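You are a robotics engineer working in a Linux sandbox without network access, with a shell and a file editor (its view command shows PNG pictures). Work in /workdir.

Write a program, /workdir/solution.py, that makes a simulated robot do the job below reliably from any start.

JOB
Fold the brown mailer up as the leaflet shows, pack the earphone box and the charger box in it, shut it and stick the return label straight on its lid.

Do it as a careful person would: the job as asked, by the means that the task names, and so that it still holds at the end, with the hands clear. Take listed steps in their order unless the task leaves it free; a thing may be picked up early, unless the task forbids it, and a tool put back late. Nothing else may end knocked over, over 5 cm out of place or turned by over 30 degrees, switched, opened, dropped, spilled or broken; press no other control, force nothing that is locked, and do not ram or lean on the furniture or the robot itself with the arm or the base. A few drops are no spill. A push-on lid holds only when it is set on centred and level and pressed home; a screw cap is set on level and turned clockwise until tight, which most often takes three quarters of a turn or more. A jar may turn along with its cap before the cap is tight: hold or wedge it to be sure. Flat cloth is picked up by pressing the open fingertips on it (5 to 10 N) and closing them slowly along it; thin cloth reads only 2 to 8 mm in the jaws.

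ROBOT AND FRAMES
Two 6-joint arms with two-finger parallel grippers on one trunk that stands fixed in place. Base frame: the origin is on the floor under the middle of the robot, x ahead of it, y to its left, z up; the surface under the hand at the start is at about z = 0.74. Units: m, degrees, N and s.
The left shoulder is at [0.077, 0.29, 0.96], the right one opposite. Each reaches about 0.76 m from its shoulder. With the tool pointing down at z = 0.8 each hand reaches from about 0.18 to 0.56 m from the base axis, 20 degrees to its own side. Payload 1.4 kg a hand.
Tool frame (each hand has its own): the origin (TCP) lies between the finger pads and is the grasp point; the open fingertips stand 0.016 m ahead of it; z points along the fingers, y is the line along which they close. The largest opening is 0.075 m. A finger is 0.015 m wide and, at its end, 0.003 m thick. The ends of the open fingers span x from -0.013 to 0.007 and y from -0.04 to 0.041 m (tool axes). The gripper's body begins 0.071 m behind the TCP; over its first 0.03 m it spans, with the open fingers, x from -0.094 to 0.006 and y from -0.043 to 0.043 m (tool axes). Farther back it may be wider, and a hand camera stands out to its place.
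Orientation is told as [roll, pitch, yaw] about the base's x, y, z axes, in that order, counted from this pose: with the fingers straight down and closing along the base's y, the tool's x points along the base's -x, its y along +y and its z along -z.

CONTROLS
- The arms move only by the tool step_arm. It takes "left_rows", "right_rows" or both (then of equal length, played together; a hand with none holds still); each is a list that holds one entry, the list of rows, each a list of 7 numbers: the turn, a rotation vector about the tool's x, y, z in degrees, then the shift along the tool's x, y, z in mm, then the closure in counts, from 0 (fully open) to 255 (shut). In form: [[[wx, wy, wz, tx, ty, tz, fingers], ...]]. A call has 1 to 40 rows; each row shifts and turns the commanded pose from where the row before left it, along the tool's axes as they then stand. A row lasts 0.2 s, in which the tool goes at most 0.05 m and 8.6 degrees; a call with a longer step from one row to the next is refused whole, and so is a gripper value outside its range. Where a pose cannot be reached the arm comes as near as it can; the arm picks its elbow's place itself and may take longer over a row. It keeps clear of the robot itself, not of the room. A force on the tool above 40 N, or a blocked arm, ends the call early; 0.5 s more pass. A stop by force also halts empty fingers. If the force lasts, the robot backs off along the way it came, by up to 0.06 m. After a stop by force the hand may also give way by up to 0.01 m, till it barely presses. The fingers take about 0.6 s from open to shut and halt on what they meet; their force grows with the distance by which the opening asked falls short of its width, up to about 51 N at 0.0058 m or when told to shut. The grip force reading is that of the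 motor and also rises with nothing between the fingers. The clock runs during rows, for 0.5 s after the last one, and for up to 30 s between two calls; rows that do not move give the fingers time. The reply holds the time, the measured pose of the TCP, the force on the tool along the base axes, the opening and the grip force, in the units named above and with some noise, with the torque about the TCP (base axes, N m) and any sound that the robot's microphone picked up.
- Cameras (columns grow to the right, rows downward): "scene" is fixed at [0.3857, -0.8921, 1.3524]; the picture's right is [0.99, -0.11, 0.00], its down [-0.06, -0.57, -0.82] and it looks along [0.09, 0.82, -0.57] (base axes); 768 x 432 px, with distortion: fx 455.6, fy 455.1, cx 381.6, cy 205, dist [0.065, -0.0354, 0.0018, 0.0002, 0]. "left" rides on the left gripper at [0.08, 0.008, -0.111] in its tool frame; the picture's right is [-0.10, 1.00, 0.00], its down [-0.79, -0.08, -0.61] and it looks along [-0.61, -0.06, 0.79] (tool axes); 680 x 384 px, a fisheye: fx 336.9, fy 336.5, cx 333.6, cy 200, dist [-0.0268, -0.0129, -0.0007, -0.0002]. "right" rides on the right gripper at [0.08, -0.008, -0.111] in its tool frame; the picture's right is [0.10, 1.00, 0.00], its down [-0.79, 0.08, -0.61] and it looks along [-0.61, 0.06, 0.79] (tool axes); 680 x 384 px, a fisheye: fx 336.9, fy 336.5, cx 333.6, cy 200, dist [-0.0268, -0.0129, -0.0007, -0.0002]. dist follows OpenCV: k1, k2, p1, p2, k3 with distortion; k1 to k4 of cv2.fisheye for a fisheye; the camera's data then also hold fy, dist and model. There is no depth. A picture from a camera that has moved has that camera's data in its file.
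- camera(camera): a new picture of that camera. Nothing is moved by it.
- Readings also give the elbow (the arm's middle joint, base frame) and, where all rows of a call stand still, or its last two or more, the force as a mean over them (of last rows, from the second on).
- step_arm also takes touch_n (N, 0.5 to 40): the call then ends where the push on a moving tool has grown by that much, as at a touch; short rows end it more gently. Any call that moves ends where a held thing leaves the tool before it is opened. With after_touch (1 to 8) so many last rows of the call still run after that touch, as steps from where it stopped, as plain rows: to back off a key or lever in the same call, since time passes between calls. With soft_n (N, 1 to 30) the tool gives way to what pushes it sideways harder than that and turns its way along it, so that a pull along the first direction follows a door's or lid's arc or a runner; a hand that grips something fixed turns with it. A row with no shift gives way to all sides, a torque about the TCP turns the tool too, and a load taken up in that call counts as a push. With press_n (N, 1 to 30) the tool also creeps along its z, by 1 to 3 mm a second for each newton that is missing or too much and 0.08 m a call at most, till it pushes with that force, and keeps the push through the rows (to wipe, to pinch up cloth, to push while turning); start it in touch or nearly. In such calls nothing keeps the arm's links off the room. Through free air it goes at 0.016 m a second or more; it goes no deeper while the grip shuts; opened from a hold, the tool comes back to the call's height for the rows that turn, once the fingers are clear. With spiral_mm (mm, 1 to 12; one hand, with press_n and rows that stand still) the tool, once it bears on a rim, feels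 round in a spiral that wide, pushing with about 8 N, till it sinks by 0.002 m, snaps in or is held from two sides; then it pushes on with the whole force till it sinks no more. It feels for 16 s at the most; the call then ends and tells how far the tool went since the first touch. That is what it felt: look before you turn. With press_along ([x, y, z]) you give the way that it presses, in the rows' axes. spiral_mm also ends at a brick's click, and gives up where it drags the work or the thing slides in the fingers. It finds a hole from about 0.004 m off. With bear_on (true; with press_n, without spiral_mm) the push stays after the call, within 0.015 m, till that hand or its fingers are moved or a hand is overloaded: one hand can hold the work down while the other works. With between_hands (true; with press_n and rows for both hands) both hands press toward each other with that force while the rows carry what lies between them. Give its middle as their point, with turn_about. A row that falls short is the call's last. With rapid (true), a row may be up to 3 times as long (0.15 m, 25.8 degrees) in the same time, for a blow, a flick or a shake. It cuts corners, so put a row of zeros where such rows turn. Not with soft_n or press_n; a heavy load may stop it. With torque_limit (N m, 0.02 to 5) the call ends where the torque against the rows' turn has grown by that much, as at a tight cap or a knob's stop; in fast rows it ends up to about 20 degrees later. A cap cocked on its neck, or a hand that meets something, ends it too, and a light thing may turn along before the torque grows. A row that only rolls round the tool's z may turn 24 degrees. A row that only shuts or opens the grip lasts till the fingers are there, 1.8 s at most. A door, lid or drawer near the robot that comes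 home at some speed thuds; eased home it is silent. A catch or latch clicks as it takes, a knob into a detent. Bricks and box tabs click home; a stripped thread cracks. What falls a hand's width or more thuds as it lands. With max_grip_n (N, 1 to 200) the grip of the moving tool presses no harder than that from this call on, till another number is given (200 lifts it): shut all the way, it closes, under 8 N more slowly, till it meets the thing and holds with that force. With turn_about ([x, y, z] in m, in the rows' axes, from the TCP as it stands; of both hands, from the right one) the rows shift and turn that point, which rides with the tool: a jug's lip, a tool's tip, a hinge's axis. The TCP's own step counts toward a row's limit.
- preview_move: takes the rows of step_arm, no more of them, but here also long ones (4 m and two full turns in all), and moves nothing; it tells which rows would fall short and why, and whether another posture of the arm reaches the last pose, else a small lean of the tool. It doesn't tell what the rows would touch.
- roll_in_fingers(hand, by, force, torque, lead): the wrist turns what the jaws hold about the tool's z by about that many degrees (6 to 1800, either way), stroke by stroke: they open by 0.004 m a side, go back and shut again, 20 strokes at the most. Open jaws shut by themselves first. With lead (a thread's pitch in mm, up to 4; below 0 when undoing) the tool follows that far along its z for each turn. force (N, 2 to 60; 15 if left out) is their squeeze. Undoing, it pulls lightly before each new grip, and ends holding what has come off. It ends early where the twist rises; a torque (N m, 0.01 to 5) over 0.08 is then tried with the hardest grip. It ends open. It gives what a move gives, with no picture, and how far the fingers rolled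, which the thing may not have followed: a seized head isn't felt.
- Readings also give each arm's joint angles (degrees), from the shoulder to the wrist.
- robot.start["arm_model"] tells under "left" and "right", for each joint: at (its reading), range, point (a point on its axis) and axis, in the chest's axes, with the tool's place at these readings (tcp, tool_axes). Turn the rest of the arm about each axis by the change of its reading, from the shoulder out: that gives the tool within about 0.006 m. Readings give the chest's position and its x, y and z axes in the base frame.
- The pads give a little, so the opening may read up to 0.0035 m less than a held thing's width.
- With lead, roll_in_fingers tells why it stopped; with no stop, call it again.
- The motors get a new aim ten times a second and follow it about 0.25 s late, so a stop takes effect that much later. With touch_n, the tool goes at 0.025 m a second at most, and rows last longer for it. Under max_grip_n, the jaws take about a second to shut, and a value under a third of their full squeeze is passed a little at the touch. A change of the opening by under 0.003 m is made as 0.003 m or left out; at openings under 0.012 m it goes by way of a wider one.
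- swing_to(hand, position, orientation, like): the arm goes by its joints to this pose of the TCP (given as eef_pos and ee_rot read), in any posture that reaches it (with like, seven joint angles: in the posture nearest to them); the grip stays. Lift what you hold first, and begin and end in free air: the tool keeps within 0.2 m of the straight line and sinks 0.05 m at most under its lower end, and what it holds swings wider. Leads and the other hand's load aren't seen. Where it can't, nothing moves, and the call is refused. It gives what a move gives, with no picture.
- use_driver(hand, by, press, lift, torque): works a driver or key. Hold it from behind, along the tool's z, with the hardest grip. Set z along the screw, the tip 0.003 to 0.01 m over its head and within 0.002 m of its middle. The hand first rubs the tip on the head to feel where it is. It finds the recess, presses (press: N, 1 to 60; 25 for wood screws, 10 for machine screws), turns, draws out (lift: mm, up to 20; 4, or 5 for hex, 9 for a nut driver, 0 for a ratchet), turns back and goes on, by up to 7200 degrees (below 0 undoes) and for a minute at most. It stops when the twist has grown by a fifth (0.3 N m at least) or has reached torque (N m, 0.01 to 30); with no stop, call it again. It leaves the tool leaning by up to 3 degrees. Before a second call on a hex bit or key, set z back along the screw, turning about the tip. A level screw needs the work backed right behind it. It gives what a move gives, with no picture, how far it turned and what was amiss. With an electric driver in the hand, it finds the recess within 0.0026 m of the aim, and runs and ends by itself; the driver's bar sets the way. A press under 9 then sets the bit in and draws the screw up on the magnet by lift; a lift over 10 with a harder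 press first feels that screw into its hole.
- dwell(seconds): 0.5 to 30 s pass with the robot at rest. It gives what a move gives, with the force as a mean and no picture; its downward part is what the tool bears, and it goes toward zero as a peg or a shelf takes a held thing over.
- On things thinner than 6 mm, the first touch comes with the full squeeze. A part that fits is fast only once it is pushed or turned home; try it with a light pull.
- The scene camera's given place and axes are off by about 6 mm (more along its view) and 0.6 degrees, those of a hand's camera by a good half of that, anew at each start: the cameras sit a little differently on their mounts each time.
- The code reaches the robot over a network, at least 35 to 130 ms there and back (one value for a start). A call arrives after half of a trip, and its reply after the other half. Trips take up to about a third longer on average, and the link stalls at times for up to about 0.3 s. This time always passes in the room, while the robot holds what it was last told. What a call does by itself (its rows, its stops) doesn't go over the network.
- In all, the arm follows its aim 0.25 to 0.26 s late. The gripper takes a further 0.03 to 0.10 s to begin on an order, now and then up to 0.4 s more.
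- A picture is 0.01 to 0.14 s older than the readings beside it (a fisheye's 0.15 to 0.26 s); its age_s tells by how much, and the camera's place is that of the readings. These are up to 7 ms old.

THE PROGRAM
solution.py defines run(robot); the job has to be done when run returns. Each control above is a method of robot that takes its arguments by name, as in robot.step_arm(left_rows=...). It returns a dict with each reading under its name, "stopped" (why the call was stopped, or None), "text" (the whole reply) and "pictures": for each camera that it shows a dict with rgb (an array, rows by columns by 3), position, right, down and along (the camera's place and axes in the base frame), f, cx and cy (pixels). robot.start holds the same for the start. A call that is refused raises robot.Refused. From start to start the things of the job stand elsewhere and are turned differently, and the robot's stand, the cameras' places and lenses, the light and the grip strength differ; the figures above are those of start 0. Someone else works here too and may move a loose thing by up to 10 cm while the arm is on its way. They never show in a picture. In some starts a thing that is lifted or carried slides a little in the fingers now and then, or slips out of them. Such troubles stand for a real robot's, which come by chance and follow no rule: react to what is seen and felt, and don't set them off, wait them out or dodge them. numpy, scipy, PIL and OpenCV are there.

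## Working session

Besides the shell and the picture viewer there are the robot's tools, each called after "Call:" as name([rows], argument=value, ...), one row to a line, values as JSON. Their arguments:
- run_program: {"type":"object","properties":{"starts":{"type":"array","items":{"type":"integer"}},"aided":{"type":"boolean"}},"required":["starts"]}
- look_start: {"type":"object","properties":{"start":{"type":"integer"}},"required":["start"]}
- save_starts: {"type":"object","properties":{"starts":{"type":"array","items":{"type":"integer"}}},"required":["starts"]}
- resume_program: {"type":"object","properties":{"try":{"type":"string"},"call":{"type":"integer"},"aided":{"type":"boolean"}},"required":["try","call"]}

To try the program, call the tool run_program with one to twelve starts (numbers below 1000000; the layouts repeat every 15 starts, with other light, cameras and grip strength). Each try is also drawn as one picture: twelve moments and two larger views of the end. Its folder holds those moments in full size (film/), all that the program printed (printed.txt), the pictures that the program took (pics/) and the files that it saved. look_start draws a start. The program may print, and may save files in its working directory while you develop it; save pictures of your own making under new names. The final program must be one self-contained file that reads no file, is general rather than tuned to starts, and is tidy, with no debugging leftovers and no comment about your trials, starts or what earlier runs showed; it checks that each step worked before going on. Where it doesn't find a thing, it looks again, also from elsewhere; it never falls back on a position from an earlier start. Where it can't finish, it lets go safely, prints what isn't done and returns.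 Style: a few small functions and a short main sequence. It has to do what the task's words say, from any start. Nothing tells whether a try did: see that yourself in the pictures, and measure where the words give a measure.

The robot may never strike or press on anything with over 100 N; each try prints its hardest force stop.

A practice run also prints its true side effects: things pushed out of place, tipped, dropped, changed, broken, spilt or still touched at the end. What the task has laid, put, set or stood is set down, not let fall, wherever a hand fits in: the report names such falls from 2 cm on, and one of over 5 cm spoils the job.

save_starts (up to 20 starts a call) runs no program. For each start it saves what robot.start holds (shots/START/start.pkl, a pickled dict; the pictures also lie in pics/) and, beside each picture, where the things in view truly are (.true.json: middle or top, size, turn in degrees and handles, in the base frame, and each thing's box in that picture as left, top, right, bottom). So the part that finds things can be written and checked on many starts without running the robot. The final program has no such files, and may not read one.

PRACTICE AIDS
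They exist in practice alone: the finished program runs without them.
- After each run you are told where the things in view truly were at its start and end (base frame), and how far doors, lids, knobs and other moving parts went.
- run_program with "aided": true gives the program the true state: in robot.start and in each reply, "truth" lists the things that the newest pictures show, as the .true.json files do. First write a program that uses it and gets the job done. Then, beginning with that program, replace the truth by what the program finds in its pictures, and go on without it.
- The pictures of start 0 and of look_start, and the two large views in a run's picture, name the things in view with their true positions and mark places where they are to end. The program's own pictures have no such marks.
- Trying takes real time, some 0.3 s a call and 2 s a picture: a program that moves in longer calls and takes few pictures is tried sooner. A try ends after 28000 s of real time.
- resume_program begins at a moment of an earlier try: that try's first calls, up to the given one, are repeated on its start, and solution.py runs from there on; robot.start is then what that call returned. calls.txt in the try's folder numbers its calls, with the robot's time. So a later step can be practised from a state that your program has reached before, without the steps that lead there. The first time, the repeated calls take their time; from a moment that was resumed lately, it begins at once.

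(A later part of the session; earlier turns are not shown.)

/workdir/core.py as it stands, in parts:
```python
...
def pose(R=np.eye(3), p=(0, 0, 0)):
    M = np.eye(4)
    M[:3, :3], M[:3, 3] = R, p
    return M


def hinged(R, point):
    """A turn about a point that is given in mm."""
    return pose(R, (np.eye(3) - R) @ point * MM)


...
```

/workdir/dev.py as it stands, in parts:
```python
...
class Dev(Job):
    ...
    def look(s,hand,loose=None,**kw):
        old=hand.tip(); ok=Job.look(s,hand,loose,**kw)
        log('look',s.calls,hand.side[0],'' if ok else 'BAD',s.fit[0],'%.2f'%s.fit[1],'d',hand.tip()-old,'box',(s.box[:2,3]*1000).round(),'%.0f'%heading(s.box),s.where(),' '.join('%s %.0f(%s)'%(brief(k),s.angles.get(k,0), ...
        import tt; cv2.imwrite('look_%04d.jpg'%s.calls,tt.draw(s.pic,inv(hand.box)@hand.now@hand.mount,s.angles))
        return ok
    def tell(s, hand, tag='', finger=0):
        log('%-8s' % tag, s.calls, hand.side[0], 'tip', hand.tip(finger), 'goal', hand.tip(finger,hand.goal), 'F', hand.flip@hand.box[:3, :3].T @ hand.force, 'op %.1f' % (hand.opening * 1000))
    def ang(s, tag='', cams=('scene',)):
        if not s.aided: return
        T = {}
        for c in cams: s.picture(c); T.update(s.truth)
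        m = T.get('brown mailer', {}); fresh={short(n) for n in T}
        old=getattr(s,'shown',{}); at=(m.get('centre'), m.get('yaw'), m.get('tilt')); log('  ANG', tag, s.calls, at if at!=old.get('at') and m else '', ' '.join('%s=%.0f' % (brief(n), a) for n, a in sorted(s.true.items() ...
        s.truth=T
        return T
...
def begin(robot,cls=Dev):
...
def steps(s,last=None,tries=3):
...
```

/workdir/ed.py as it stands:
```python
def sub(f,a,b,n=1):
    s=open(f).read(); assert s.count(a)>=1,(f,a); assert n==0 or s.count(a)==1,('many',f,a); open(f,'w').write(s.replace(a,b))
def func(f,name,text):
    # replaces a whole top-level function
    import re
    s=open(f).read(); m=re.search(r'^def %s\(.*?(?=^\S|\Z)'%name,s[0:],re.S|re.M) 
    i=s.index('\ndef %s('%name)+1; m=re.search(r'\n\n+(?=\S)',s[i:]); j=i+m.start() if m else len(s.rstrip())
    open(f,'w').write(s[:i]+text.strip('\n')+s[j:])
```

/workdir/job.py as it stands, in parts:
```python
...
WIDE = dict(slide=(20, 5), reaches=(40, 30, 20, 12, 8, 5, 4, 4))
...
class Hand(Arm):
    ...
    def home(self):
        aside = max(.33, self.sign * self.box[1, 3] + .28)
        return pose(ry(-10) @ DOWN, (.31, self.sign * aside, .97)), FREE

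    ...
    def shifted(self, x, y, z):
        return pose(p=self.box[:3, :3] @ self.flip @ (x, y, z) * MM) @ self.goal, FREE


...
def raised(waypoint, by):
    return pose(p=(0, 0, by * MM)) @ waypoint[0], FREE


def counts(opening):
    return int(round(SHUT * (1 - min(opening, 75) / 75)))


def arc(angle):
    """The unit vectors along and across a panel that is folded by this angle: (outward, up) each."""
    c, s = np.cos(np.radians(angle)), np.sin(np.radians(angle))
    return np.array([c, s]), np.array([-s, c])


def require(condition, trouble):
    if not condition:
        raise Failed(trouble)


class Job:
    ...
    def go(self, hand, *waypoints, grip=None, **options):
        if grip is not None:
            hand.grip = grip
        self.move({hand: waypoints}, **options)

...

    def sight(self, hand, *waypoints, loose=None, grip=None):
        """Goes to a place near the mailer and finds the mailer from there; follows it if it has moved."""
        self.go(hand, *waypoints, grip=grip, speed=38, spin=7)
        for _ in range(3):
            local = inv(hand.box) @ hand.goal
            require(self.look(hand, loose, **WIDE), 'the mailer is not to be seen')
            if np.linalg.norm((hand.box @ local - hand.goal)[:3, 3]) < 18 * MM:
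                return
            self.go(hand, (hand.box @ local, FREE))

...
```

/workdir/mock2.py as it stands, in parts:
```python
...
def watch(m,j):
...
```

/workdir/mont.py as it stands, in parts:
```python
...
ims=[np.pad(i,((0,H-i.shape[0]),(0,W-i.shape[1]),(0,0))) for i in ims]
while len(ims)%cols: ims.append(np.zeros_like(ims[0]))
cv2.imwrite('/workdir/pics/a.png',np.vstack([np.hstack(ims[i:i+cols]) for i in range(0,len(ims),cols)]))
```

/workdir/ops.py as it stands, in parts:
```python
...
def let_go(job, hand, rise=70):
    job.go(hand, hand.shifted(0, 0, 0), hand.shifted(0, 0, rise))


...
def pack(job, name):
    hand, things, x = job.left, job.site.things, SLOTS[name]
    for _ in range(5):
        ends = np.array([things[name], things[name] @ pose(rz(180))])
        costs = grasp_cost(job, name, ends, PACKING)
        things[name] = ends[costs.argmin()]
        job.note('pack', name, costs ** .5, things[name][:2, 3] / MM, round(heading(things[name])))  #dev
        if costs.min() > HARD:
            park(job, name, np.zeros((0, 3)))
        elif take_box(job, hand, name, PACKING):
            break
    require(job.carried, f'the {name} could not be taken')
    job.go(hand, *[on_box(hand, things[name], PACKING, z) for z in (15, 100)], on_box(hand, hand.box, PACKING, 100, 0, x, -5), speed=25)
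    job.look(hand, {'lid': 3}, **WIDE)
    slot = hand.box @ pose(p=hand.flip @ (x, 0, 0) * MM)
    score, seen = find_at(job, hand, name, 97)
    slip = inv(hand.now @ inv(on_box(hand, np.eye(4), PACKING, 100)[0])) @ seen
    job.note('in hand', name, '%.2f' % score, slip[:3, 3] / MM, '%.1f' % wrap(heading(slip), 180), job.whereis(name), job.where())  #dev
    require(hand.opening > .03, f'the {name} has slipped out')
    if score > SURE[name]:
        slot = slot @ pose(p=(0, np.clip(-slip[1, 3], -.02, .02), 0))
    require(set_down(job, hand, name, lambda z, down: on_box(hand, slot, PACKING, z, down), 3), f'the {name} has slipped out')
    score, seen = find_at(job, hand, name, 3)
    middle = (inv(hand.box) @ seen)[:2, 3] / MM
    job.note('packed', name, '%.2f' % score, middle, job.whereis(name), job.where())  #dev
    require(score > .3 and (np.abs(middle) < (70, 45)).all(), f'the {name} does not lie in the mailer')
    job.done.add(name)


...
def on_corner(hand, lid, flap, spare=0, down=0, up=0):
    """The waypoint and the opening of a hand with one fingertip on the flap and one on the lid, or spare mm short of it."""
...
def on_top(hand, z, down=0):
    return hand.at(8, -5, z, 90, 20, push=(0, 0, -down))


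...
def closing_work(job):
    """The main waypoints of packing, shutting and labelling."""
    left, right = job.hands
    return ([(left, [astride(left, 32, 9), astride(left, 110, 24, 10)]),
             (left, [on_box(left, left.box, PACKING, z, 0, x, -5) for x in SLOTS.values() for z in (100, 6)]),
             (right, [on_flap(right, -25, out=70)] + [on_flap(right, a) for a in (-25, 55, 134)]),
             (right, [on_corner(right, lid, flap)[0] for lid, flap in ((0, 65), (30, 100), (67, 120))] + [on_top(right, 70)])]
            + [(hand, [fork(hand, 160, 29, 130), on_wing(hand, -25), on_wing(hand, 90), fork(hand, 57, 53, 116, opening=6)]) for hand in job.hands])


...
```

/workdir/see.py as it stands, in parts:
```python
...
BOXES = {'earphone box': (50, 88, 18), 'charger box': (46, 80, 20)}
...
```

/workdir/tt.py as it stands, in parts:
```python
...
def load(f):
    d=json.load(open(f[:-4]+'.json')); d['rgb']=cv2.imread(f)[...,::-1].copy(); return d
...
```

```bash
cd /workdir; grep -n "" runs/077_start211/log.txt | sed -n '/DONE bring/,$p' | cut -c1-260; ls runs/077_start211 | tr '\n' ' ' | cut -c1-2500
```

```text
145:== DONE bring the mailer round (cpu 3) resume at 354 t 509.7
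146:  355 pack earphone box [ 0.  58.4] [380. 200.] -50
147:  358 find earphone box 0.98 [378. 202.] -50 is [387. 199. 749.] yaw -141.0 tilt 0 z [0.74, 0.758]
148:  361 find earphone box 0.97 [378. 203.] -50 is [387. 199. 749.] yaw -141.0 tilt 0 z [0.74, 0.758]
149:gripped  363 l tip [248.3 -50.8   0.1] goal [247.6 -49.6   2.1] F [0.3 0.2 0.7] op 48.6
150:look 366 l  129 0.89 d [ 4.8 -1.4  0.5] box [379. -64.] -99 true [387. -65.] -100.0 lid -0(-0)
151:  368 in hand earphone box 0.70 [ 1.7 -2.2  3.2] -0.9 is [375. -90. 845.] yaw 170.0 tilt 0 z [0.835, 0.854] true [387. -65.] -100.0
152:set down 369 l tip [-27.8 -17.    3.6] goal [-31.  -11.8   6. ] F [-0.3 -1.1  4.1] op 48.6
153:  373 packed earphone box 0.66 [28.8 26.3] is [380. -94. 752.] yaw 170.0 tilt 0 z [0.743, 0.761] true [387. -66.] -100.0
154:== DONE pack the earphone box (cpu 1) resume at 372 t 533.5
155:  373 pack charger box [0.  6.7] [526. 216.] 176
156:  376 find charger box 0.89 [527. 222.] -5 is [536. 212. 750.] yaw 85.0 tilt 0 z [0.74, 0.76]
157:  379 find charger box 0.87 [526. 223.] -5 is [536. 212. 750.] yaw 85.0 tilt 0 z [0.74, 0.76]
158:gripped  381 l tip [321.7  96.2   0.1] goal [320.8  97.7   2.6] F [ 0.2 -0.8  0.7] op 45.6
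159:look 384 l  133 0.85 d [ -5.1 -11.   -0.2] box [386. -64.] -107 true [394. -66.] -108.0 lid 0(-1)
160:  386 in hand charger box 0.59 [-1.6 -5.   3.8] -0.4 is [390. -34. 842.] yaw 171.0 tilt 1 z [0.832, 0.853] true [394. -66.] -108.0
161:set down 387 l tip [ 32.2 -13.6   5.2] goal [31. -9.  6.] F [ 0.5 -1.4  5.6] op 45.6
162:  391 packed charger box 0.77 [-32.7  19.4] is [409. -38. 753.] yaw 163.0 tilt 0 z [0.743, 0.763] true [394. -66.] -108.0
163:== DONE pack the charger box (cpu 1) resume at 390 t 558.3
164:look 394 l  269 0.74 d [-2.9 -1.   3.3] box [388. -61.] -107 true [394. -66.] -108.0 lid -3(-1)
165:look 399 r  167 0.61 d [-3.1  2.   1.2] box [386. -63.] -108 true [391. -72.] -108.0 lid -1(-0)
166:look 402 r  131 0.54 d [ 1.  -3.1 -0. ] box [387. -63.] -107 true [391. -72.] -108.0 lid -0(-0)
167:  ANG flap 415 ([0.396, -0.074, 0.742], -107.0, 0) flap=128 lid=1
168:look 419 r  251 0.67 d [-6.4 -5.2  0.1] box [389. -71.] -107 true [396. -74.] -107.0 lid -0(1) flap 66(66)
169:== DONE fold the flap (cpu 2) resume at 418 t 587.2
170:look 422 r  199 0.65 d [ 0.5  1.5 -0.5] box [388. -70.] -107 true [396. -74.] -107.0 lid -1(1) flap 67(66)
171:flat     436 r tip [ 59.1  54.7 115. ] goal [ 57.  56. 116.] F [ 2.3 -2.5  0.4] op 5.1
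172:  ANG flat 437 ([0.398, -0.072, 0.742], -108.0, 0) flap=66 Rwing=172
173:DESYNC   440 l tip [169.8  69.5 150.2] goal [170.   57.8 149.9] F [-1.8 -3.9 -0.4] op 40.2
174:look 442 l  150 0.58 d [-3.5 -5.9 -1.8] box [397. -70.] -105 true [401. -72.] -110.0 lid -2(0)
175:  IK SHORT 443 2.3 [('l', array([ 15.,  71.,  34.,  76.,  20., -95.]))]
176:flat     456 l tip [ 60.4  52.1 111.7] goal [ 57.  56. 116.] F [ 2.1 -3.9 -0.3] op 5.1
177:  ANG flat 457 ([0.4, -0.073, 0.742], -108.0, 0) Lwing=172
178:look 464 l  198 0.79 d [12.1  0.1 -2.2] box [398. -83.] -104 true [406. -84.] -105.0 lid 0(-0) flap 63(66) Lwing 99(100) Rwing 97(103)
179:== DONE fold the wings (cpu 2) resume at 463 t 629.3
180:look 468 r  114 0.57 d [ 4.2  3.8 -1.3] box [398. -76.] -105 true [406. -84.] -105.0 lid -1(-0) flap 64(66)
181:look 471 r  83 0.86 d [ 1.6 -1.3  0.2] box [399. -76.] -105 true [406. -84.] -105.0 lid -0(-0) flap 65(66)
182:tip over 473 r tip [  7.6 -19.3 149.9] goal [  8.  -23.2 151.9] F [-1.6  1.9  2.9] op 62.1
183:  ANG  474 ([0.406, -0.084, 0.741], -105.0, 0) flap=108 front=90 Lwing=100 lid=9 Rwing=103
184:corner   477 r tip [  7.2 -18.2 136.4] goal [  8.  -23.2 126.6] F [-1.3  0.7  8.3] op 56.7
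185:  ANG  478 ([0.4, -0.081, 0.741], -105.0, 0) flap=115 lid=14
186:corner   480 r tip [  5.9 -32.6 108.7] goal [  8.  -38.2  95.9] F [-0.4 -1.2  8.1] op 56.7
187:  ANG  481 ([0.405, -0.08, 0.741], -105.0, 0) lid=35
188:corner   483 r tip [  3.  -33.6  88.7] goal [  8.  -41.9  75.6] F [ 1.4 -2.5  9. ] op 56.7
189:  ANG  484 ([0.411, -0.08, 0.741], -106.0, 0) lid=48
190:  ANG free 487 ([0.407, -0.078, 0.741], -106.0, 0) flap=68 lid=18
191:home     488 r tip [ 0.  32.2 85.6] goal [ 8. -5. 70.] F [ 1.5  1.6 14.5] op 75.0
192:look 492 r  113 0.46 d [-9.4 17.9 -0.5] box [399. -84.] -112 true [395. -87.] -103.0 lid 41(19)
193:  495 second guess (99, np.float64(0.3574007220216607)) (192, np.float64(0.7741935483870968)) [390. -84.] -102.69267368396476
194:look 495 r  192 0.77 d [  2.  -12.2   1.4] box [389. -78.] -104 true [395. -87.] -103.0 lid 17(19)
195:!! FAILED 495 the lid does not stay shut ['shut_lid:457', 'require:85']
196:  ANG failed 498 ([0.395, -0.087, 0.741], -103.0, 0) flap=61 Rinner=98
197:== failure resume at 494 t 661.5
198:  IK SHORT 501 3.4 [('l', array([   7.,   35.,   60.,   87.,   46., -101.]))]
199:look 509 r  98 0.62 d [ 3.4  0.2 -0.2] box [387. -73.] -102 true [395. -87.] -103.0 lid 18(19) flap 63(61)
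200:look 512 r  133 0.85 d [-3.6 -0.7 -2.1] box [387. -74.] -102 true [395. -87.] -103.0 lid 18(19) flap 61(61)
201:tip over 514 r tip [  7.6 -26.  150.6] goal [  8.  -23.3 153.8] F [-1.8  0.8  1.6] op 62.1
202:  ANG  515 ([0.395, -0.088, 0.741], -103.0, 0) flap=82 lid=34
203:corner   518 r tip [ 10.5 -32.1 123.8] goal [  8.  -23.2 126.6] F [-1.1  0.7  2.3] op 38.7
204:  ANG  519 ([0.402, -0.09, 0.741], -103.0, 0) flap=94 lid=47
205:corner   521 r tip [ 10.4 -46.1  90.2] goal [  8.  -38.2  95.9] F [-2.5 -0.3  1.7] op 38.7
206:  ANG  522  lid=65
207:corner   524 r tip [ 11.2 -48.5  68.7] goal [  8.  -41.9  75.6] F [ 0.4 -1.2  2.3] op 38.7
208:  ANG  525 ([0.405, -0.091, 0.741], -102.0, 0) flap=87 lid=76
209:  ANG free 528 ([0.413, -0.091, 0.741], -104.0, 0) flap=66 lid=45
210:home     529 r tip [  9.3 -10.4  72.1] goal [ 8. -5. 70.] F [ 0.5 -2.  15.3] op 74.7
211:look 533 r  158 0.64 d [  2.2 -17.3   3. ] box [409. -80.] -104 true [414. -92.] -104.0 lid 83(50)
212:!! FAILED 533 the lid does not stay shut ['shut_lid:457', 'require:85']
213:  ANG failed 536 ([0.414, -0.092, 0.741], -104.0, 0) flap=54 lid=50
214:== failure resume at 532 t 709.0
215:GAVE UP shut the lid the lid does not stay shut
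calls.txt film film.png log.txt look_0089.jpg look_0094.jpg look_0100.jpg look_0103.jpg look_0107.jpg look_0112.jpg look_0115.jpg look_0141.jpg look_0146.jpg look_0149.jpg look_0165.jpg look_0168.jpg look_0171.jpg look_0187.jpg look_0190.jpg look_0204.jpg look_0207.jpg look_0211.jpg look_0215.jpg look_0223.jpg look_0226.jpg look_0237.jpg look_0241.jpg look_0246.jpg look_0257.jpg look_0266.jpg look_0269.jpg look_0274.jpg look_0281.jpg look_0286.jpg look_0319.jpg look_0349.jpg look_0355.jpg look_0366.jpg look_0384.jpg look_0394.jpg look_0399.jpg look_0402.jpg look_0419.jpg look_0422.jpg look_0442.jpg look_0464.jpg look_0468.jpg look_0471.jpg look_0492.jpg look_0495.jpg look_0509.jpg look_0512.jpg look_0533.jpg pics printed.txt shot_0001.pkl shot_0005.pkl shot_0008.pkl shot_0011.pkl shot_0014.pkl shot_0017.pkl shot_0020.pkl shot_0023.pkl shot_0026.pkl shot_0029.pkl shot_0034.pkl shot_0037.pkl shot_0040.pkl shot_0043.pkl shot_0046.pkl shot_0049.pkl shot_0052.pkl shot_0055.pkl shot_0058.pkl shot_0062.pkl shot_0065.pkl shot_0068.pkl shot_0071.pkl shot_0073.pkl shot_0076.pkl shot_0079.pkl shot_0089.pkl shot_0094.pkl shot_0100.pkl shot_0103.pkl shot_0107.pkl shot_0112.pkl shot_0115.pkl shot_0127.pkl shot_0128.pkl shot_0129.pkl shot_0141.pkl shot_0146.pkl shot_0149.pkl shot_0165.pkl shot_0168.pkl shot_0171.pkl shot_0187.pkl shot_0190.pkl shot_0200.pkl shot_0204.pkl shot_0207.pkl shot_0211.pkl shot_0215.pkl shot_0219.pkl shot_0223.pkl shot_0226.pkl shot_0229.pkl shot_0233.pkl shot_0237.pkl shot_0238.pkl shot_0241.pkl shot_0246.pkl shot_0249.pkl shot_0253.pkl shot_0257.pkl shot_0258.pkl shot_0266.pkl shot_0269.pkl shot_0274.pkl shot_0281.pkl shot_0286.pkl shot_0288.pkl shot_0292.pkl shot_0295.pkl shot_0301.pkl shot_0305.pkl shot_0308.pkl shot_0311.pkl shot_0319.pkl shot_0321.pkl shot_0325.pkl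 shot_0328.pkl shot_0333.pkl shot_0337.pkl shot_0340.pkl shot_0343.pkl shot_0349.pkl shot_0355.pkl shot_0358.pkl shot_0361.pkl shot_0366.pkl shot_0368.pkl shot_0373.pkl shot_0376.pkl shot_0379.pkl shot_0384.pkl shot_0386.pkl shot_0391.pkl shot_0394.pkl shot_0399.pkl shot_0402.pkl shot_0415.pkl shot_0419.pkl shot_0422.pkl shot_0437.pkl shot_0442.pkl shot_0457.pkl shot_0464.pkl shot_0468.pkl shot_0471.pkl shot_0474.pkl shot_0478.pkl shot_0481.pkl shot_0484.pkl shot_0487.pkl shot_0492.pkl shot_0495.pkl shot_0496.pkl shot_0497.pkl shot_0498.pkl shot_0509.pkl shot_0512.pkl shot_0515.pkl shot_0519.pkl shot_0522.pkl shot_0525.pkl shot_0528.pkl shot_0533.pkl shot_0534.pkl shot_0535.pkl s
```

```bash
cd /workdir; cat mont.py; cat > ms.py <<'E'
# montage of shots: ms.py RUNDIR cols scale n1 n2 ... (n or n:x0,y0,x1,y1)
import sys,pickle,cv2,numpy as np
d='runs/'+sys.argv[1]; cols=int(sys.argv[2]); sc=float(sys.argv[3]); ims=[]
for a in sys.argv[4:]:
    n,*c=a.split(':')
    if n[0]=='L': im=cv2.imread('%s/look_%04d.jpg'%(d,int(n[1:])))
    else: im=cv2.imdecode(pickle.load(open('%s/shot_%04d.pkl'%(d,int(n)),'rb'))['jpg'],1)
    if c: x0,y0,x1,y1=map(int,c[0].split(',')); im=im[y0:y1,x0:x1]
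    w=int(680*sc); im=cv2.resize(im,(w,int(im.shape[0]*w/im.shape[1])),interpolation=cv2.INTER_CUBIC); cv2.putText(im,n,(4,16),0,.55,(0,0,255),2); ims.append(im)
h=max(i.shape[0] for i in ims); ims=[np.pad(i,((0,h-i.shape[0]),(0,0),(0,0))) for i in ims]
ims+=[ims[0]*0]*(-len(ims)%cols)
cv2.imwrite('pics/a.png',np.vstack([np.hstack(ims[i:i+cols]) for i in range(0,len(ims),cols)]))
E
python3 ms.py 077_start211 3 .75 391 464 474 478 481 484 487 515 519 522 525 528
```

```text
import sys,cv2,numpy as np,glob
# usage: mont.py run cols scale [patterns...]
run=sorted(glob.glob('/workdir/runs/'+sys.argv[1]+'*'))[-1]; cols=int(sys.argv[2]); sc=float(sys.argv[3]); ims=[]
for pat in sys.argv[4:]:
    crop=None
    if ':' in pat: pat,c=pat.split(':'); crop=list(map(int,c.split(',')))
    sl=slice(None)
    if '@' in pat: pat,c=pat.split('@'); sl=slice(*[int(x) if x else None for x in c.split('~')])
    for f in sorted(glob.glob(run+'/'+('' if '/' in pat else 'pics/')+pat+'.png'))[sl]:
        im=cv2.imread(f)
        if crop: im=im[crop[1]:crop[3],crop[0]:crop[2]]
        im=cv2.resize((255*(im/255.)**.7).astype(np.uint8),None,fx=sc,fy=sc,interpolation=cv2.INTER_CUBIC if sc>1 else cv2.INTER_AREA)
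        cv2.putText(im,f.split('/')[-1][:-4],(3,14),0,.5,(0,255,255),1); ims.append(im)
H=max(i.shape[0] for i in ims); W=max(i.shape[1] for i in ims)
ims=[np.pad(i,((0,H-i.shape[0]),(0,W-i.shape[1]),(0,0))) for i in ims]
while len(ims)%cols: ims.append(np.zeros_like(ims[0]))
cv2.imwrite('/workdir/pics/a.png',np.vstack([np.hstack(ims[i:i+cols]) for i in range(0,len(ims),cols)]))
```

View /workdir/pics/a.png

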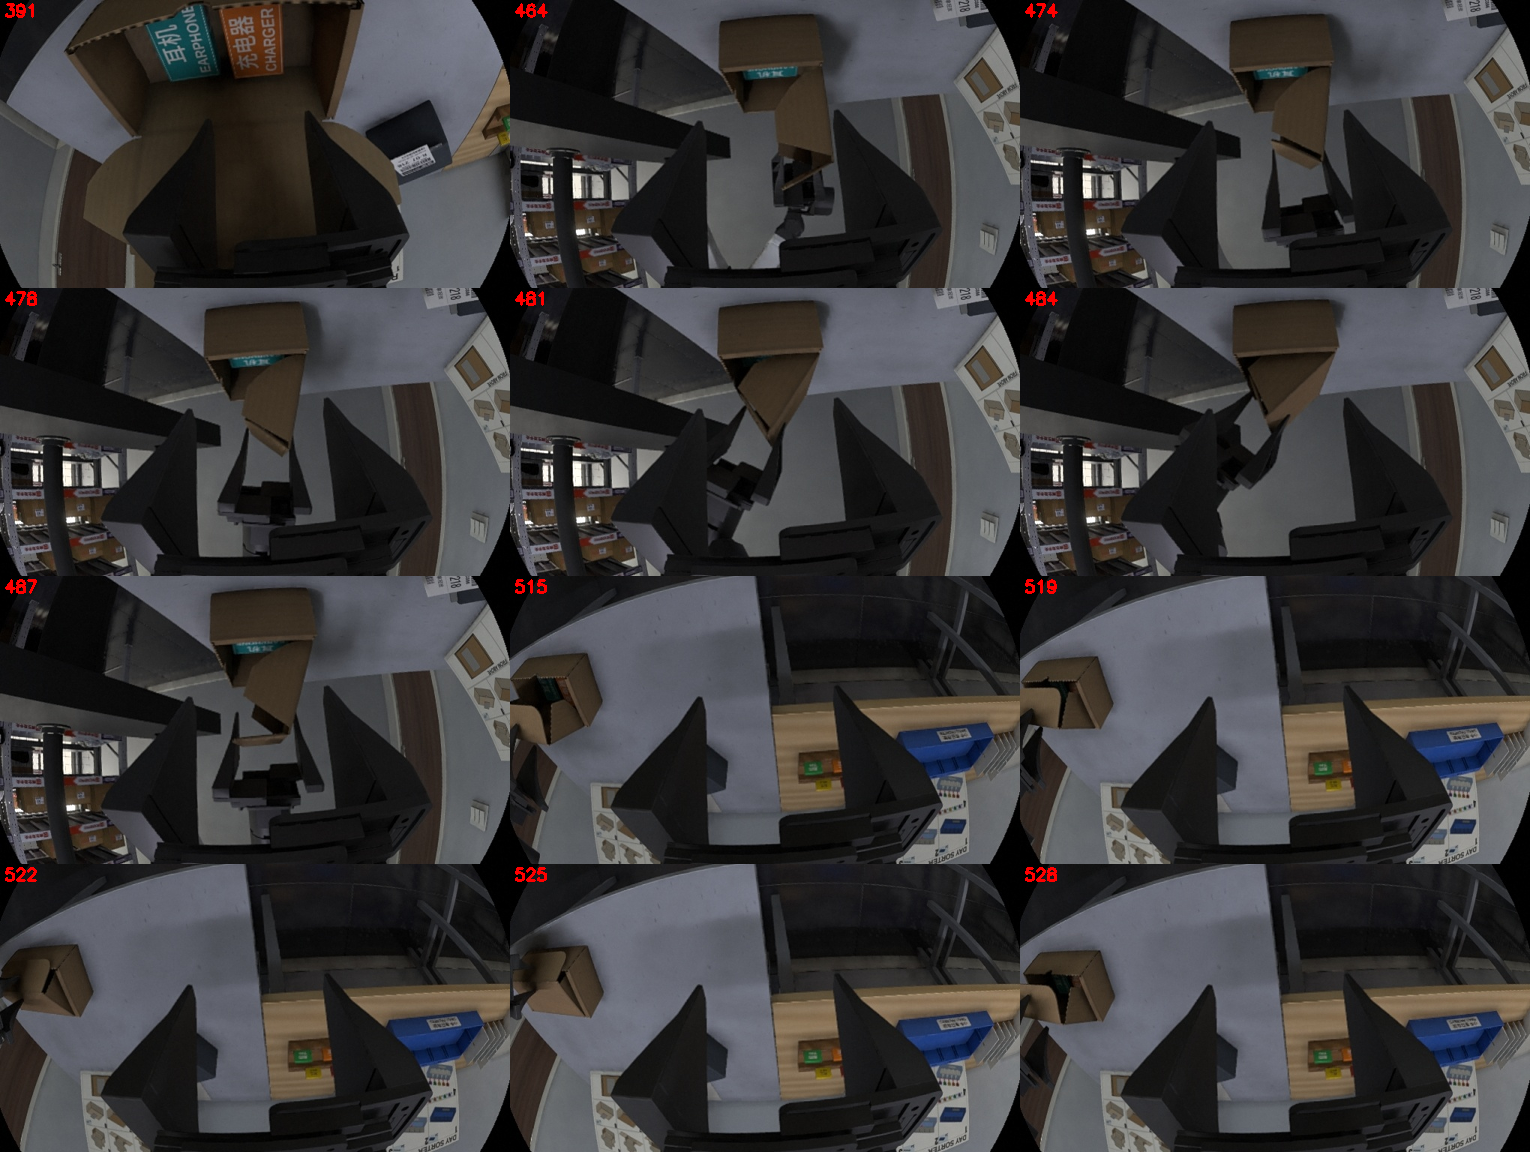

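```bash
cd /workdir; cat ed.py; cat > e1.py <<'E'
from ed import *
func('ops.py','on_corner','''def on_corner(hand, lid, flap, spare=0, down=0, up=0):
    """The waypoint and the opening of a hand with one fingertip on the flap and one on the lid's back, or spare mm short of it."""
    (u, n), (v, m), roll = arc(lid), arc(lid + flap), max(-8, lid + flap / 2 - 90)
    front = 110 * u + 34 * v - 1.5 * m
    opening = (front @ n + 1.5) / np.cos(np.radians(roll - lid)) + spare
    return hand.at(8, 56.5 - front[1], 68.5 + front[0] + up, 90, 20, finger=-opening / 2, push=(0, 0, -down), roll=roll), opening
''')
func('ops.py','shut_lid','''def pinch_corner(job):
    """Pushes the flap down on the wings and tips the lid forward with both between the fingers."""
    watcher, hand = job.hands
    job.sight(watcher, watcher.at(200, 0, 160, 90, 45), loose={'lid': (0, 20, 40), 'flap': 10}, grip=OPEN)
    job.sight(hand, hand.at(150, 20, 200, 90, 50), hand.at(100, 20, 230, 90, 40), loose={'lid': 3, 'flap': 5}, grip=counts(50))
    job.go(hand, hand.at(30, 50, 240, 90, 20), max_grip_n=200)
    job.look(hand, {'lid': 3, 'flap': 3})
    start, rest = job.angles['lid'], job.angles['flap']

    def at(lid, flap, **how):
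        lid = max(start, lid)
        return on_corner(hand, lid, flap, 50 - on_corner(hand, lid, flap)[1], **how)[0]

    job.go(hand, *[at(0, rest, up=up) for up in (35, 10, 3)])
    job.go(hand, *[at(a, b, down=f) for a, b, f in ((0, rest, .5), (3, 80, 2.5), (5, 92, 4), (6, 102, 5), (7, 110, 6), (7, 110, 6))], speed=8)
    job.tell(hand, 'flap down', -25); job.ang('', ('left',))  #dev
    for lid, flap, down in ((8, 112, 6), (14, 113, 6), (20, 114, 5.5), (26, 115, 5)):
        waypoint, opening = on_corner(hand, max(start, lid), flap, down=down)
        job.go(hand, waypoint, waypoint, grip=counts(opening))
        job.tell(hand, 'corner %.0f' % opening, -opening / 2); job.ang('', ('left',))  #dev
    job.go(hand, *[waypoint] * 3, grip=SHUT, max_grip_n=10)
    job.tell(hand, 'pinch', -hand.opening * 500)  #dev
    job.angles.update(lid=max(start, 26), flap=112)
    require(job.look(watcher, {'lid': 10, 'flap': 8}, **WIDE) and job.angles['flap'] > 104, 'the flap is not held in')


def shut_lid(job):
    """Leads the flap behind the front wall and presses the lid home."""
    watcher, hand = job.hands
    pinch_corner(job)
    held, start = inv(hand.box) @ hand.now, job.angles['lid']
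    for lid in (*np.arange(start + 7, 62, 7), 66, 68):
        job.go(hand, (hand.box @ hinged(rx(lid - start), (0, 56.5, 68.5)) @ held, np.array([0, 0, -3.3, 0, 0, 0])))
    job.tell(hand, 'led in', -hand.opening * 500); job.ang('', ('left',))  #dev
    job.go(hand, *[hand.at(8, -12, z, 90, 20, finger=30, push=(0, 0, -f), roll=30) for z, f in ((96, 4), (90, 5))], grip=counts(60), max_grip_n=200)
    job.ang('pushed', ('left',))  #dev
    job.go(hand, hand.shifted(0, 0, 0), on_top(hand, 130), grip=OPEN)
    job.ang('free', ('left',))  #dev
    job.go(hand, *[on_top(hand, z, f) for z, f in ((105, 1), (85, 3), (75, 5), (70, 8), (70, 12))], speed=12)
    job.tell(hand, 'home')  #dev
    let_go(job, hand)
    job.angles.update({'flap': 88, 'left wing': 90, 'right wing': 90})
    job.sight(hand, hand.at(170, 0, 150, 80, 40), loose={'lid': (90, 72, 54, 36, 18)})
    require(job.angles['lid'] > 86, 'the lid does not stay shut')
''')
E
python3 e1.py; cat solution.py; cat > solution.py <<'E'
import sys; sys.path.insert(0,'/workdir')
import dev
def run(robot):
    dev.steps(dev.begin(robot),None,tries=1)
E
python3 -c "import dev"
```

```text
def sub(f,a,b,n=1):
    s=open(f).read(); assert s.count(a)>=1,(f,a); assert n==0 or s.count(a)==1,('many',f,a); open(f,'w').write(s.replace(a,b))
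def func(f,name,text):
    # replaces a whole top-level function
    import re
    s=open(f).read(); m=re.search(r'^def %s\(.*?(?=^\S|\Z)'%name,s[0:],re.S|re.M) 
    i=s.index('\ndef %s('%name)+1; m=re.search(r'\n\n+(?=\S)',s[i:]); j=i+m.start() if m else len(s.rstrip())
    open(f,'w').write(s[:i]+text.strip('\n')+s[j:])
import os; os.environ['OMP_NUM_THREADS']=os.environ['OPENBLAS_NUM_THREADS']='1'
import sys; sys.path.insert(0,'/workdir')
import dev
def run(robot):
    dev.steps(dev.begin(robot),None,tries=2)
```

Call:
resume_program(try="077_start211", call=463, aided=true)

```text
start 211: the program ran to its end; ended at 689 s after 56 calls; force stops 0; side effects: none; picture: runs/078_start211/film.png
truly, at the start (base frame, m): brown mailer middle [0.421, -0.155, 0.741], turned -119.0 degrees; earphone box middle [0.441, 0.123, 0.749], turned 139.0 degrees; brown mailer inside top [0.424, -0.157, 0.743], turned -119.0 degrees; charger box middle [0.536, 0.212, 0.75], turned 85.0 degrees; return label middle [0.625, 0.112, 0.815], turned -64.0 degrees; brown mailer front wall middle [0.343, -0.112, 0.741], turned to 0.0 degrees (shut 90.0, open 0.0); brown mailer right front ear middle [0.288, -0.213, 0.741], turned to -0.0 degrees (shut 90.0, open 0.0); brown mailer right outer wall middle [0.359, -0.266, 0.741], turned to -0.0 degrees (shut 90.0, open 0.0); brown mailer right wall top middle [0.341, -0.299, 0.741], turned to 0.0 degrees (shut 90.0, open 0.0); brown mailer back wall middle [0.5, -0.199, 0.741], turned to -0.0 degrees (shut 90.0, open 0.0); brown mailer right back ear middle [0.442, -0.299, 0.741], turned to 0.0 degrees (shut 90.0, open 0.0); brown mailer left front ear middle [0.399, -0.012, 0.741], turned to -0.0 degrees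 (shut 90.0, open 0.0); brown mailer right inner wall middle [0.324, -0.33, 0.741], turned to 0.0 degrees (shut 90.0, open 0.0); brown mailer left outer wall middle [0.483, -0.044, 0.741], turned to -0.0 degrees (shut 90.0, open 0.0); brown mailer left back ear middle [0.554, -0.098, 0.741], turned to 0.0 degrees (shut 90.0, open 0.0); brown mailer left wall top middle [0.501, -0.012, 0.741], turned to 0.0 degrees (shut 90.0, open 0.0)
truly, at the end (base frame, m): earphone box middle [0.447, -0.117, 0.752], turned 169.0 degrees; return label middle [0.625, 0.112, 0.815], turned -64.0 degrees; brown mailer right wall top middle [0.445, -0.179, 0.809], turned to 81.6 degrees (shut 90.0, open 0.0); brown mailer right outer wall middle [0.444, -0.183, 0.775], turned to 89.6 degrees (shut 90.0, open 0.0); brown mailer right lid wing middle [0.447, -0.166, 0.791], turned to 103.0 degrees (shut 90.0, open 0.0); brown mailer lid middle [0.464, -0.091, 0.815], turned to 83.7 degrees (shut 90.0, open 0.0); brown mailer tuck flap middle [0.409, -0.081, 0.792], turned to 95.0 degrees (shut 90.0, open 0.0); brown mailer front wall middle [0.405, -0.08, 0.775], turned to 89.8 degrees (shut 90.0, open 0.0); brown mailer back wall middle [0.517, -0.101, 0.775], turned to 89.3 degrees (shut 90.0, open 0.0); brown mailer left wall top middle [0.477, -0.002, 0.809], turned to 81.2 degrees (shut 90.0, open 0.0); brown mailer left outer wall middle [0.478, 0.001, 0.775], turned to 89.6 degrees (shut 90.0, open 0.0); brown mailer left lid wing middle [0.475, -0.014, 0.791], turned to 99.6 degrees (shut 90.0, open 0.0); green day flag middle [0.682, 0.393, 0.77], turned -90.0 degrees; orange day flag middle [0.682, 0.455, 0.77], turned -90.0 degrees; label feeder middle [0.661, 0.129, 0.777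], turned -64.0 degrees
truly, parts that move: brown mailer front wall turns from 90 (shut) to 0 (open) degrees: 0 at the start, -0.2 to 151.2 on the way, 89.8 at the end; brown mailer right front ear turns from 90 (shut) to 0 (open) degrees: -0 at the start, -35.6 to 172 on the way, 89.5 at the end; brown mailer right outer wall turns from 90 (shut) to 0 (open) degrees: -0 at the start, -0.1 to 90.4 on the way, 89.6 at the end; brown mailer right wall top turns from 90 (shut) to 0 (open) degrees: 0 at the start, 0 to 99.6 on the way, 81.6 at the end; brown mailer back wall turns from 90 (shut) to 0 (open) degrees: -0 at the start, -0 to 145.1 on the way, 89.3 at the end; brown mailer right back ear turns from 90 (shut) to 0 (open) degrees: 0 at the start, -17.2 to 161 on the way, 89.5 at the end; brown mailer left front ear turns from 90 (shut) to 0 (open) degrees: -0 at the start, -35.6 to 164.7 on the way, 89.5 at the end; brown mailer right inner wall turns from 90 (shut) to 0 (open) degrees: 0 at the start, 0 to 103.7 on the way, 97.7 at the end
gave up: shut the lid the lid does not stay shut
```

```bash
cd /workdir; cat runs/078*/log.txt | cut -c1-250
```

```text
resume /workdir/state/629.3_0.4581_-0.2321.pkl [629.3   0.5  -0.2]
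look 466 l  196 0.77 d [ 1.  -1.1 -0. ] box [399. -84.] -104 true [406. -84.] -105.0 lid 0(-0) flap 63(66)
look 469 r  113 0.60 d [ 4.7  4.3 -1.1] box [398. -77.] -105 true [406. -84.] -105.0 lid -1(-0) flap 63(66)
look 472 r  86 0.90 d [ 1.8 -1.8 -0.2] box [398. -77.] -105 true [406. -84.] -105.0 lid -0(-0) flap 64(66)
flap down 474 r tip [  7.8   8.7 159.1] goal [  8.   12.1 163.6] F [-0.9  2.3  2.6] op 50.1
  ANG  475 ([0.406, -0.084, 0.741], -105.0, 0) flap=115 front=90 Lwing=100 lid=8 Rwing=103
corner 35 476 r tip [  8.4   7.6 158.5] goal [  8.   11.  161.7] F [-0.8  1.5  6.6] op 33.3
  ANG  477 ([0.408, -0.084, 0.741], -105.0, 0) lid=11
corner 36 478 r tip [  8.5   1.7 154.3] goal [  8.    1.8 156. ] F [-0.6  1.9  5.1] op 35.7
  ANG  479  lid=14
corner 38 480 r tip [  8.3  -5.4 149.8] goal [  8.   -6.6 149.3] F [-1.8  1.8  5. ] op 36.3
  ANG  481  lid=19
corner 39 482 r tip [  8.2 -13.3 143.7] goal [  8.  -14.3 141.9] F [-0.6 -0.2  3.9] op 37.5
  ANG  483  lid=24
pinch    484 r tip [  8.2 -12.5 143.5] goal [  8.  -13.5 141.8] F [ 0.8 -0.7  5.1] op 37.5
look 486 l  269 0.82 d [ 9.8 -2.5  3. ] box [398. -87.] -105 true [408. -84.] -105.0 lid 25(24) flap 113(115)
  NOTE 491 654.3 ['stopped in row 2 (right hand): the held thing left the tool; the commanded pose is now the measured one']
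  NOTE 492 655.1 ['stopped in row 1 (right hand): the held thing left the tool; the commanded pose is now the measured one']
led in   495 r tip [  9.7 -42.3  70.6] goal [ -1.5 -31.8  86.5] F [ 0.4 -0.3  1.6] op 0.0
  ANG  496 ([0.426, -0.089, 0.741], -103.0, 0) flap=95 lid=84 Rinner=98
  ANG pushed 498 ([0.441, -0.092, 0.741], -102.0, 0) lid=82
  ANG free 500 ([0.461, -0.091, 0.741], -100.0, 0) flap=100 lid=76
home     501 r tip [11.3 -7.2 78.7] goal [ 8. -5. 70.] F [ 1.3 -3.1 19. ] op 74.7
look 505 r  183 0.77 d [ 11.5 -67.8   0.2] box [453. -84.] -100 true [461. -91.] -100.0 lid 84(?)
look 508 r  218 0.80 d [ 0.8  2.2 -1. ] box [453. -83.] -100 true [461. -91.] -100.0 lid 83(?)
!! FAILED 508 the lid does not stay shut ['shut_lid:475', 'require:85']
  ANG failed 511  back=89 flap=95 lid=84
== failure resume at 507 t 671.1
GAVE UP shut the lid the lid does not stay shut
```

```bash
cd /workdir
cat > e1.py <<'E'
from ed import *
sub('job.py','''    def sight(self, hand''','''    def watch(self, hand, loose):
        """Measures the loose creases while the other hand is at work, and leaves the mailer's pose as that hand knows it."""
        known = self.box, self.left.box, self.right.box
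        seen = self.look(hand, loose, **WIDE)
        self.box, self.left.box, self.right.box = known
        return seen

    def sight(self, hand''')
func('ops.py','on_top','''def on_top(hand, lid, down=0, roll=0, opening=60):
    """The waypoint of the rear fingertip on the lid."""
    u, n = arc(lid)
    up, forward = 77 * u - 1.5 * n
    return hand.at(8, 56.5 - forward, 68.5 + up, 90, 20, finger=opening / 2, push=(0, 0, -down), roll=roll)
''')
func('ops.py','pinch_corner','''def lead_flap(job):
    """Pushes the flap down on the wings, and tips the lid over with both between the fingers till the flap is behind the front wall."""
    watcher, hand = job.hands
    job.sight(hand, hand.at(150, 20, 200, 90, 50), hand.at(100, 20, 230, 90, 40), loose={'lid': 3, 'flap': 5}, grip=counts(50))
    job.go(hand, hand.at(30, 50, 240, 90, 20), max_grip_n=200)
    job.look(hand, {'lid': 3, 'flap': 3})
    start, rest = job.angles['lid'], job.angles['flap']

    def press(lid, flap, **how):
        lid = max(start, lid)
        return on_corner(hand, lid, flap, 50 - on_corner(hand, lid, flap)[1], **how)[0]

    def tip_over(lids):
        for lid in lids:
            waypoint, opening = on_corner(hand, max(start, lid), 115, down=np.interp(lid, [14, 45], [6, 3.5]))
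            job.go(hand, waypoint, waypoint, grip=counts(opening))
            job.tell(hand, 'corner %.0f' % lid, -opening / 2); job.ang('', ('left',))  #dev

    job.go(hand, *[press(0, rest, up=up) for up in (35, 10, 3)])
    job.go(hand, *[press(a, b, down=f) for a, b, f in ((0, rest, .5), (3, 80, 2.5), (5, 92, 4), (6, 102, 5), (7, 110, 6), (7, 110, 6))], speed=8)
    tip_over((8, 17, 26, 36, 46))
    job.angles.update(lid=max(start, 46), flap=112)
    require(job.watch(watcher, {'lid': 8, 'flap': 8}) and job.angles['flap'] > 104, 'the flap is not held in')
    tip_over(np.array([54, 61, 68]) + np.clip(46 - job.angles['lid'], -5, 12))
    job.go(hand, on_top(hand, 70, 4, 22, 44), grip=counts(44))
    job.go(hand, on_top(hand, 72, 4, 8, 52), grip=counts(52))
    job.angles.update(lid=72, flap=100)
''')
func('ops.py','shut_lid','''def shut_lid(job):
    """Leads the flap in and presses the lid home."""
    watcher, hand = job.hands
    job.sight(watcher, watcher.at(200, 0, 160, 90, 45), loose={'lid': (0, 20, 40, 60, 80), 'flap': (65, 95)}, grip=OPEN)
    if job.angles['lid'] < 62:
        lead_flap(job)
    else:
        job.sight(hand, hand.at(150, 20, 180, 90, 40), loose={'lid': 3}, grip=counts(60))
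        job.go(hand, *[raised(on_top(hand, job.angles['lid']), up) for up in (60, 20, 5)])
    job.ang('pushed', ('left',))  #dev
    job.go(hand, *[on_top(hand, lid, down) for lid, down in ((76, 4), (82, 5), (87, 7), (90, 10), (90, 14), (90, 14))], grip=counts(60), speed=12)
    job.tell(hand, 'home', 30)  #dev
    let_go(job, hand)
    job.angles.update({'flap': 88, 'left wing': 90, 'right wing': 90})
    job.sight(hand, hand.at(170, 0, 150, 80, 40), loose={'lid': (90, 80, 65, 50, 35)})
    job.ang('shut', ('left',))  #dev
    require(job.angles['lid'] > 86, 'the lid does not stay shut')
''')
sub('ops.py',"+ [on_top(right, 70)])","+ [on_top(right, 90)])")
sub('ops.py',"((0, 65), (30, 100), (67, 120))","((0, 65), (8, 115), (70, 115))")
sub('ops.py',"slot = hand.box @ pose(p=hand.flip @ (x, 0, 0) * MM)","slot = hand.box @ pose(p=hand.flip @ (x, 52 - BOXES[name][1] / 2, 0) * MM)")
E
python3 e1.py; cat > solution.py <<'E'
import os; os.environ['OMP_NUM_THREADS']=os.environ['OPENBLAS_NUM_THREADS']='1'
import sys; sys.path.insert(0,'/workdir')
import dev
def run(robot):
    dev.steps(dev.begin(robot),None,tries=1)
E
python3 -c "import dev"
```

```text
(no output)
```

Call:
resume_program(try="077_start211", call=463, aided=true)

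```text
start 211: the program ran to its end; ended at 725 s after 88 calls; force stops 0; side effects: none; picture: runs/079_start211/film.png
truly, at the start (base frame, m): brown mailer middle [0.421, -0.155, 0.741], turned -119.0 degrees; earphone box middle [0.441, 0.123, 0.749], turned 139.0 degrees; brown mailer inside top [0.424, -0.157, 0.743], turned -119.0 degrees; charger box middle [0.536, 0.212, 0.75], turned 85.0 degrees; return label middle [0.625, 0.112, 0.815], turned -64.0 degrees; brown mailer front wall middle [0.343, -0.112, 0.741], turned to 0.0 degrees (shut 90.0, open 0.0); brown mailer right front ear middle [0.288, -0.213, 0.741], turned to -0.0 degrees (shut 90.0, open 0.0); brown mailer right outer wall middle [0.359, -0.266, 0.741], turned to -0.0 degrees (shut 90.0, open 0.0); brown mailer right wall top middle [0.341, -0.299, 0.741], turned to 0.0 degrees (shut 90.0, open 0.0); brown mailer back wall middle [0.5, -0.199, 0.741], turned to -0.0 degrees (shut 90.0, open 0.0); brown mailer right back ear middle [0.442, -0.299, 0.741], turned to 0.0 degrees (shut 90.0, open 0.0); brown mailer left front ear middle [0.399, -0.012, 0.741], turned to -0.0 degrees (shut 90.0, open 0.0); brown mailer right inner wall middle [0.324, -0.33, 0.741], turned to 0.0 degrees (shut 90.0, open 0.0); brown mailer left outer wall middle [0.483, -0.044, 0.741], turned to -0.0 degrees (shut 90.0, open 0.0); brown mailer left back ear middle [0.554, -0.098, 0.741], turned to 0.0 degrees (shut 90.0, open 0.0); brown mailer left wall top middle [0.501, -0.012, 0.741], turned to 0.0 degrees (shut 90.0, open 0.0)
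truly, at the end (base frame, m): return label middle [0.414, -0.103, 0.808], turned -101.0 degrees; brown mailer right wall top middle [0.4, -0.175, 0.809], turned to 81.6 degrees (shut 90.0, open 0.0); brown mailer right outer wall middle [0.4, -0.178, 0.775], turned to 89.6 degrees (shut 90.0, open 0.0); brown mailer right inner wall middle [0.401, -0.171, 0.777], turned to 97.8 degrees (shut 90.0, open 0.0); brown mailer right lid wing middle [0.405, -0.162, 0.782], turned to 103.1 degrees (shut 90.0, open 0.0); brown mailer lid middle [0.419, -0.087, 0.806], turned to 91.5 degrees (shut 90.0, open 0.0); brown mailer front wall middle [0.363, -0.075, 0.775], turned to 89.4 degrees (shut 90.0, open 0.0); brown mailer tuck flap middle [0.366, -0.076, 0.774], turned to 88.1 degrees (shut 90.0, open 0.0); brown mailer back wall middle [0.473, -0.097, 0.775], turned to 90.9 degrees (shut 90.0, open 0.0); brown mailer left wall top middle [0.436, 0.002, 0.809], turned to 81.1 degrees (shut 90.0, open 0.0); brown mailer left outer wall middle [0.437, 0.005, 0.775], turned to 89.6 degrees (shut 90.0, open 0.0); brown mailer left inner wall middle [0.435, -0.002, 0.777], turned to 98.2 degrees (shut 90.0, open 0.0); green day flag middle [0.682, 0.393, 0.77], turned -90.0 degrees; orange day flag middle [0.682, 0.455, 0.77], turned -90.0 degrees; label feeder middle [0.661, 0.129, 0.777], turned -64.0 degrees
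truly, parts that move: brown mailer front wall turns from 90 (shut) to 0 (open) degrees: 0 at the start, 0 to 89.5 on the way, 89.4 at the end; brown mailer right front ear turns from 90 (shut) to 0 (open) degrees: -0 at the start, -0 to 89.5 on the way, 89.5 at the end; brown mailer right outer wall turns from 90 (shut) to 0 (open) degrees: -0 at the start, -0 to 89.7 on the way, 89.6 at the end; brown mailer right wall top turns from 90 (shut) to 0 (open) degrees: 0 at the start, 0 to 81.6 on the way, 81.6 at the end; brown mailer back wall turns from 90 (shut) to 0 (open) degrees: -0 at the start, -0 to 91.1 on the way, 90.9 at the end; brown mailer right back ear turns from 90 (shut) to 0 (open) degrees: 0 at the start, 0 to 0 on the way, 0 at the end; brown mailer left front ear turns from 90 (shut) to 0 (open) degrees: -0 at the start, -0 to 89.5 on the way, 89.5 at the end; brown mailer right inner wall turns from 90 (shut) to 0 (open) degrees: 0 at the start, 0 to 98.1 on the way, 97.8 at the end
gave up: stick the label on the label is not on the lid
```

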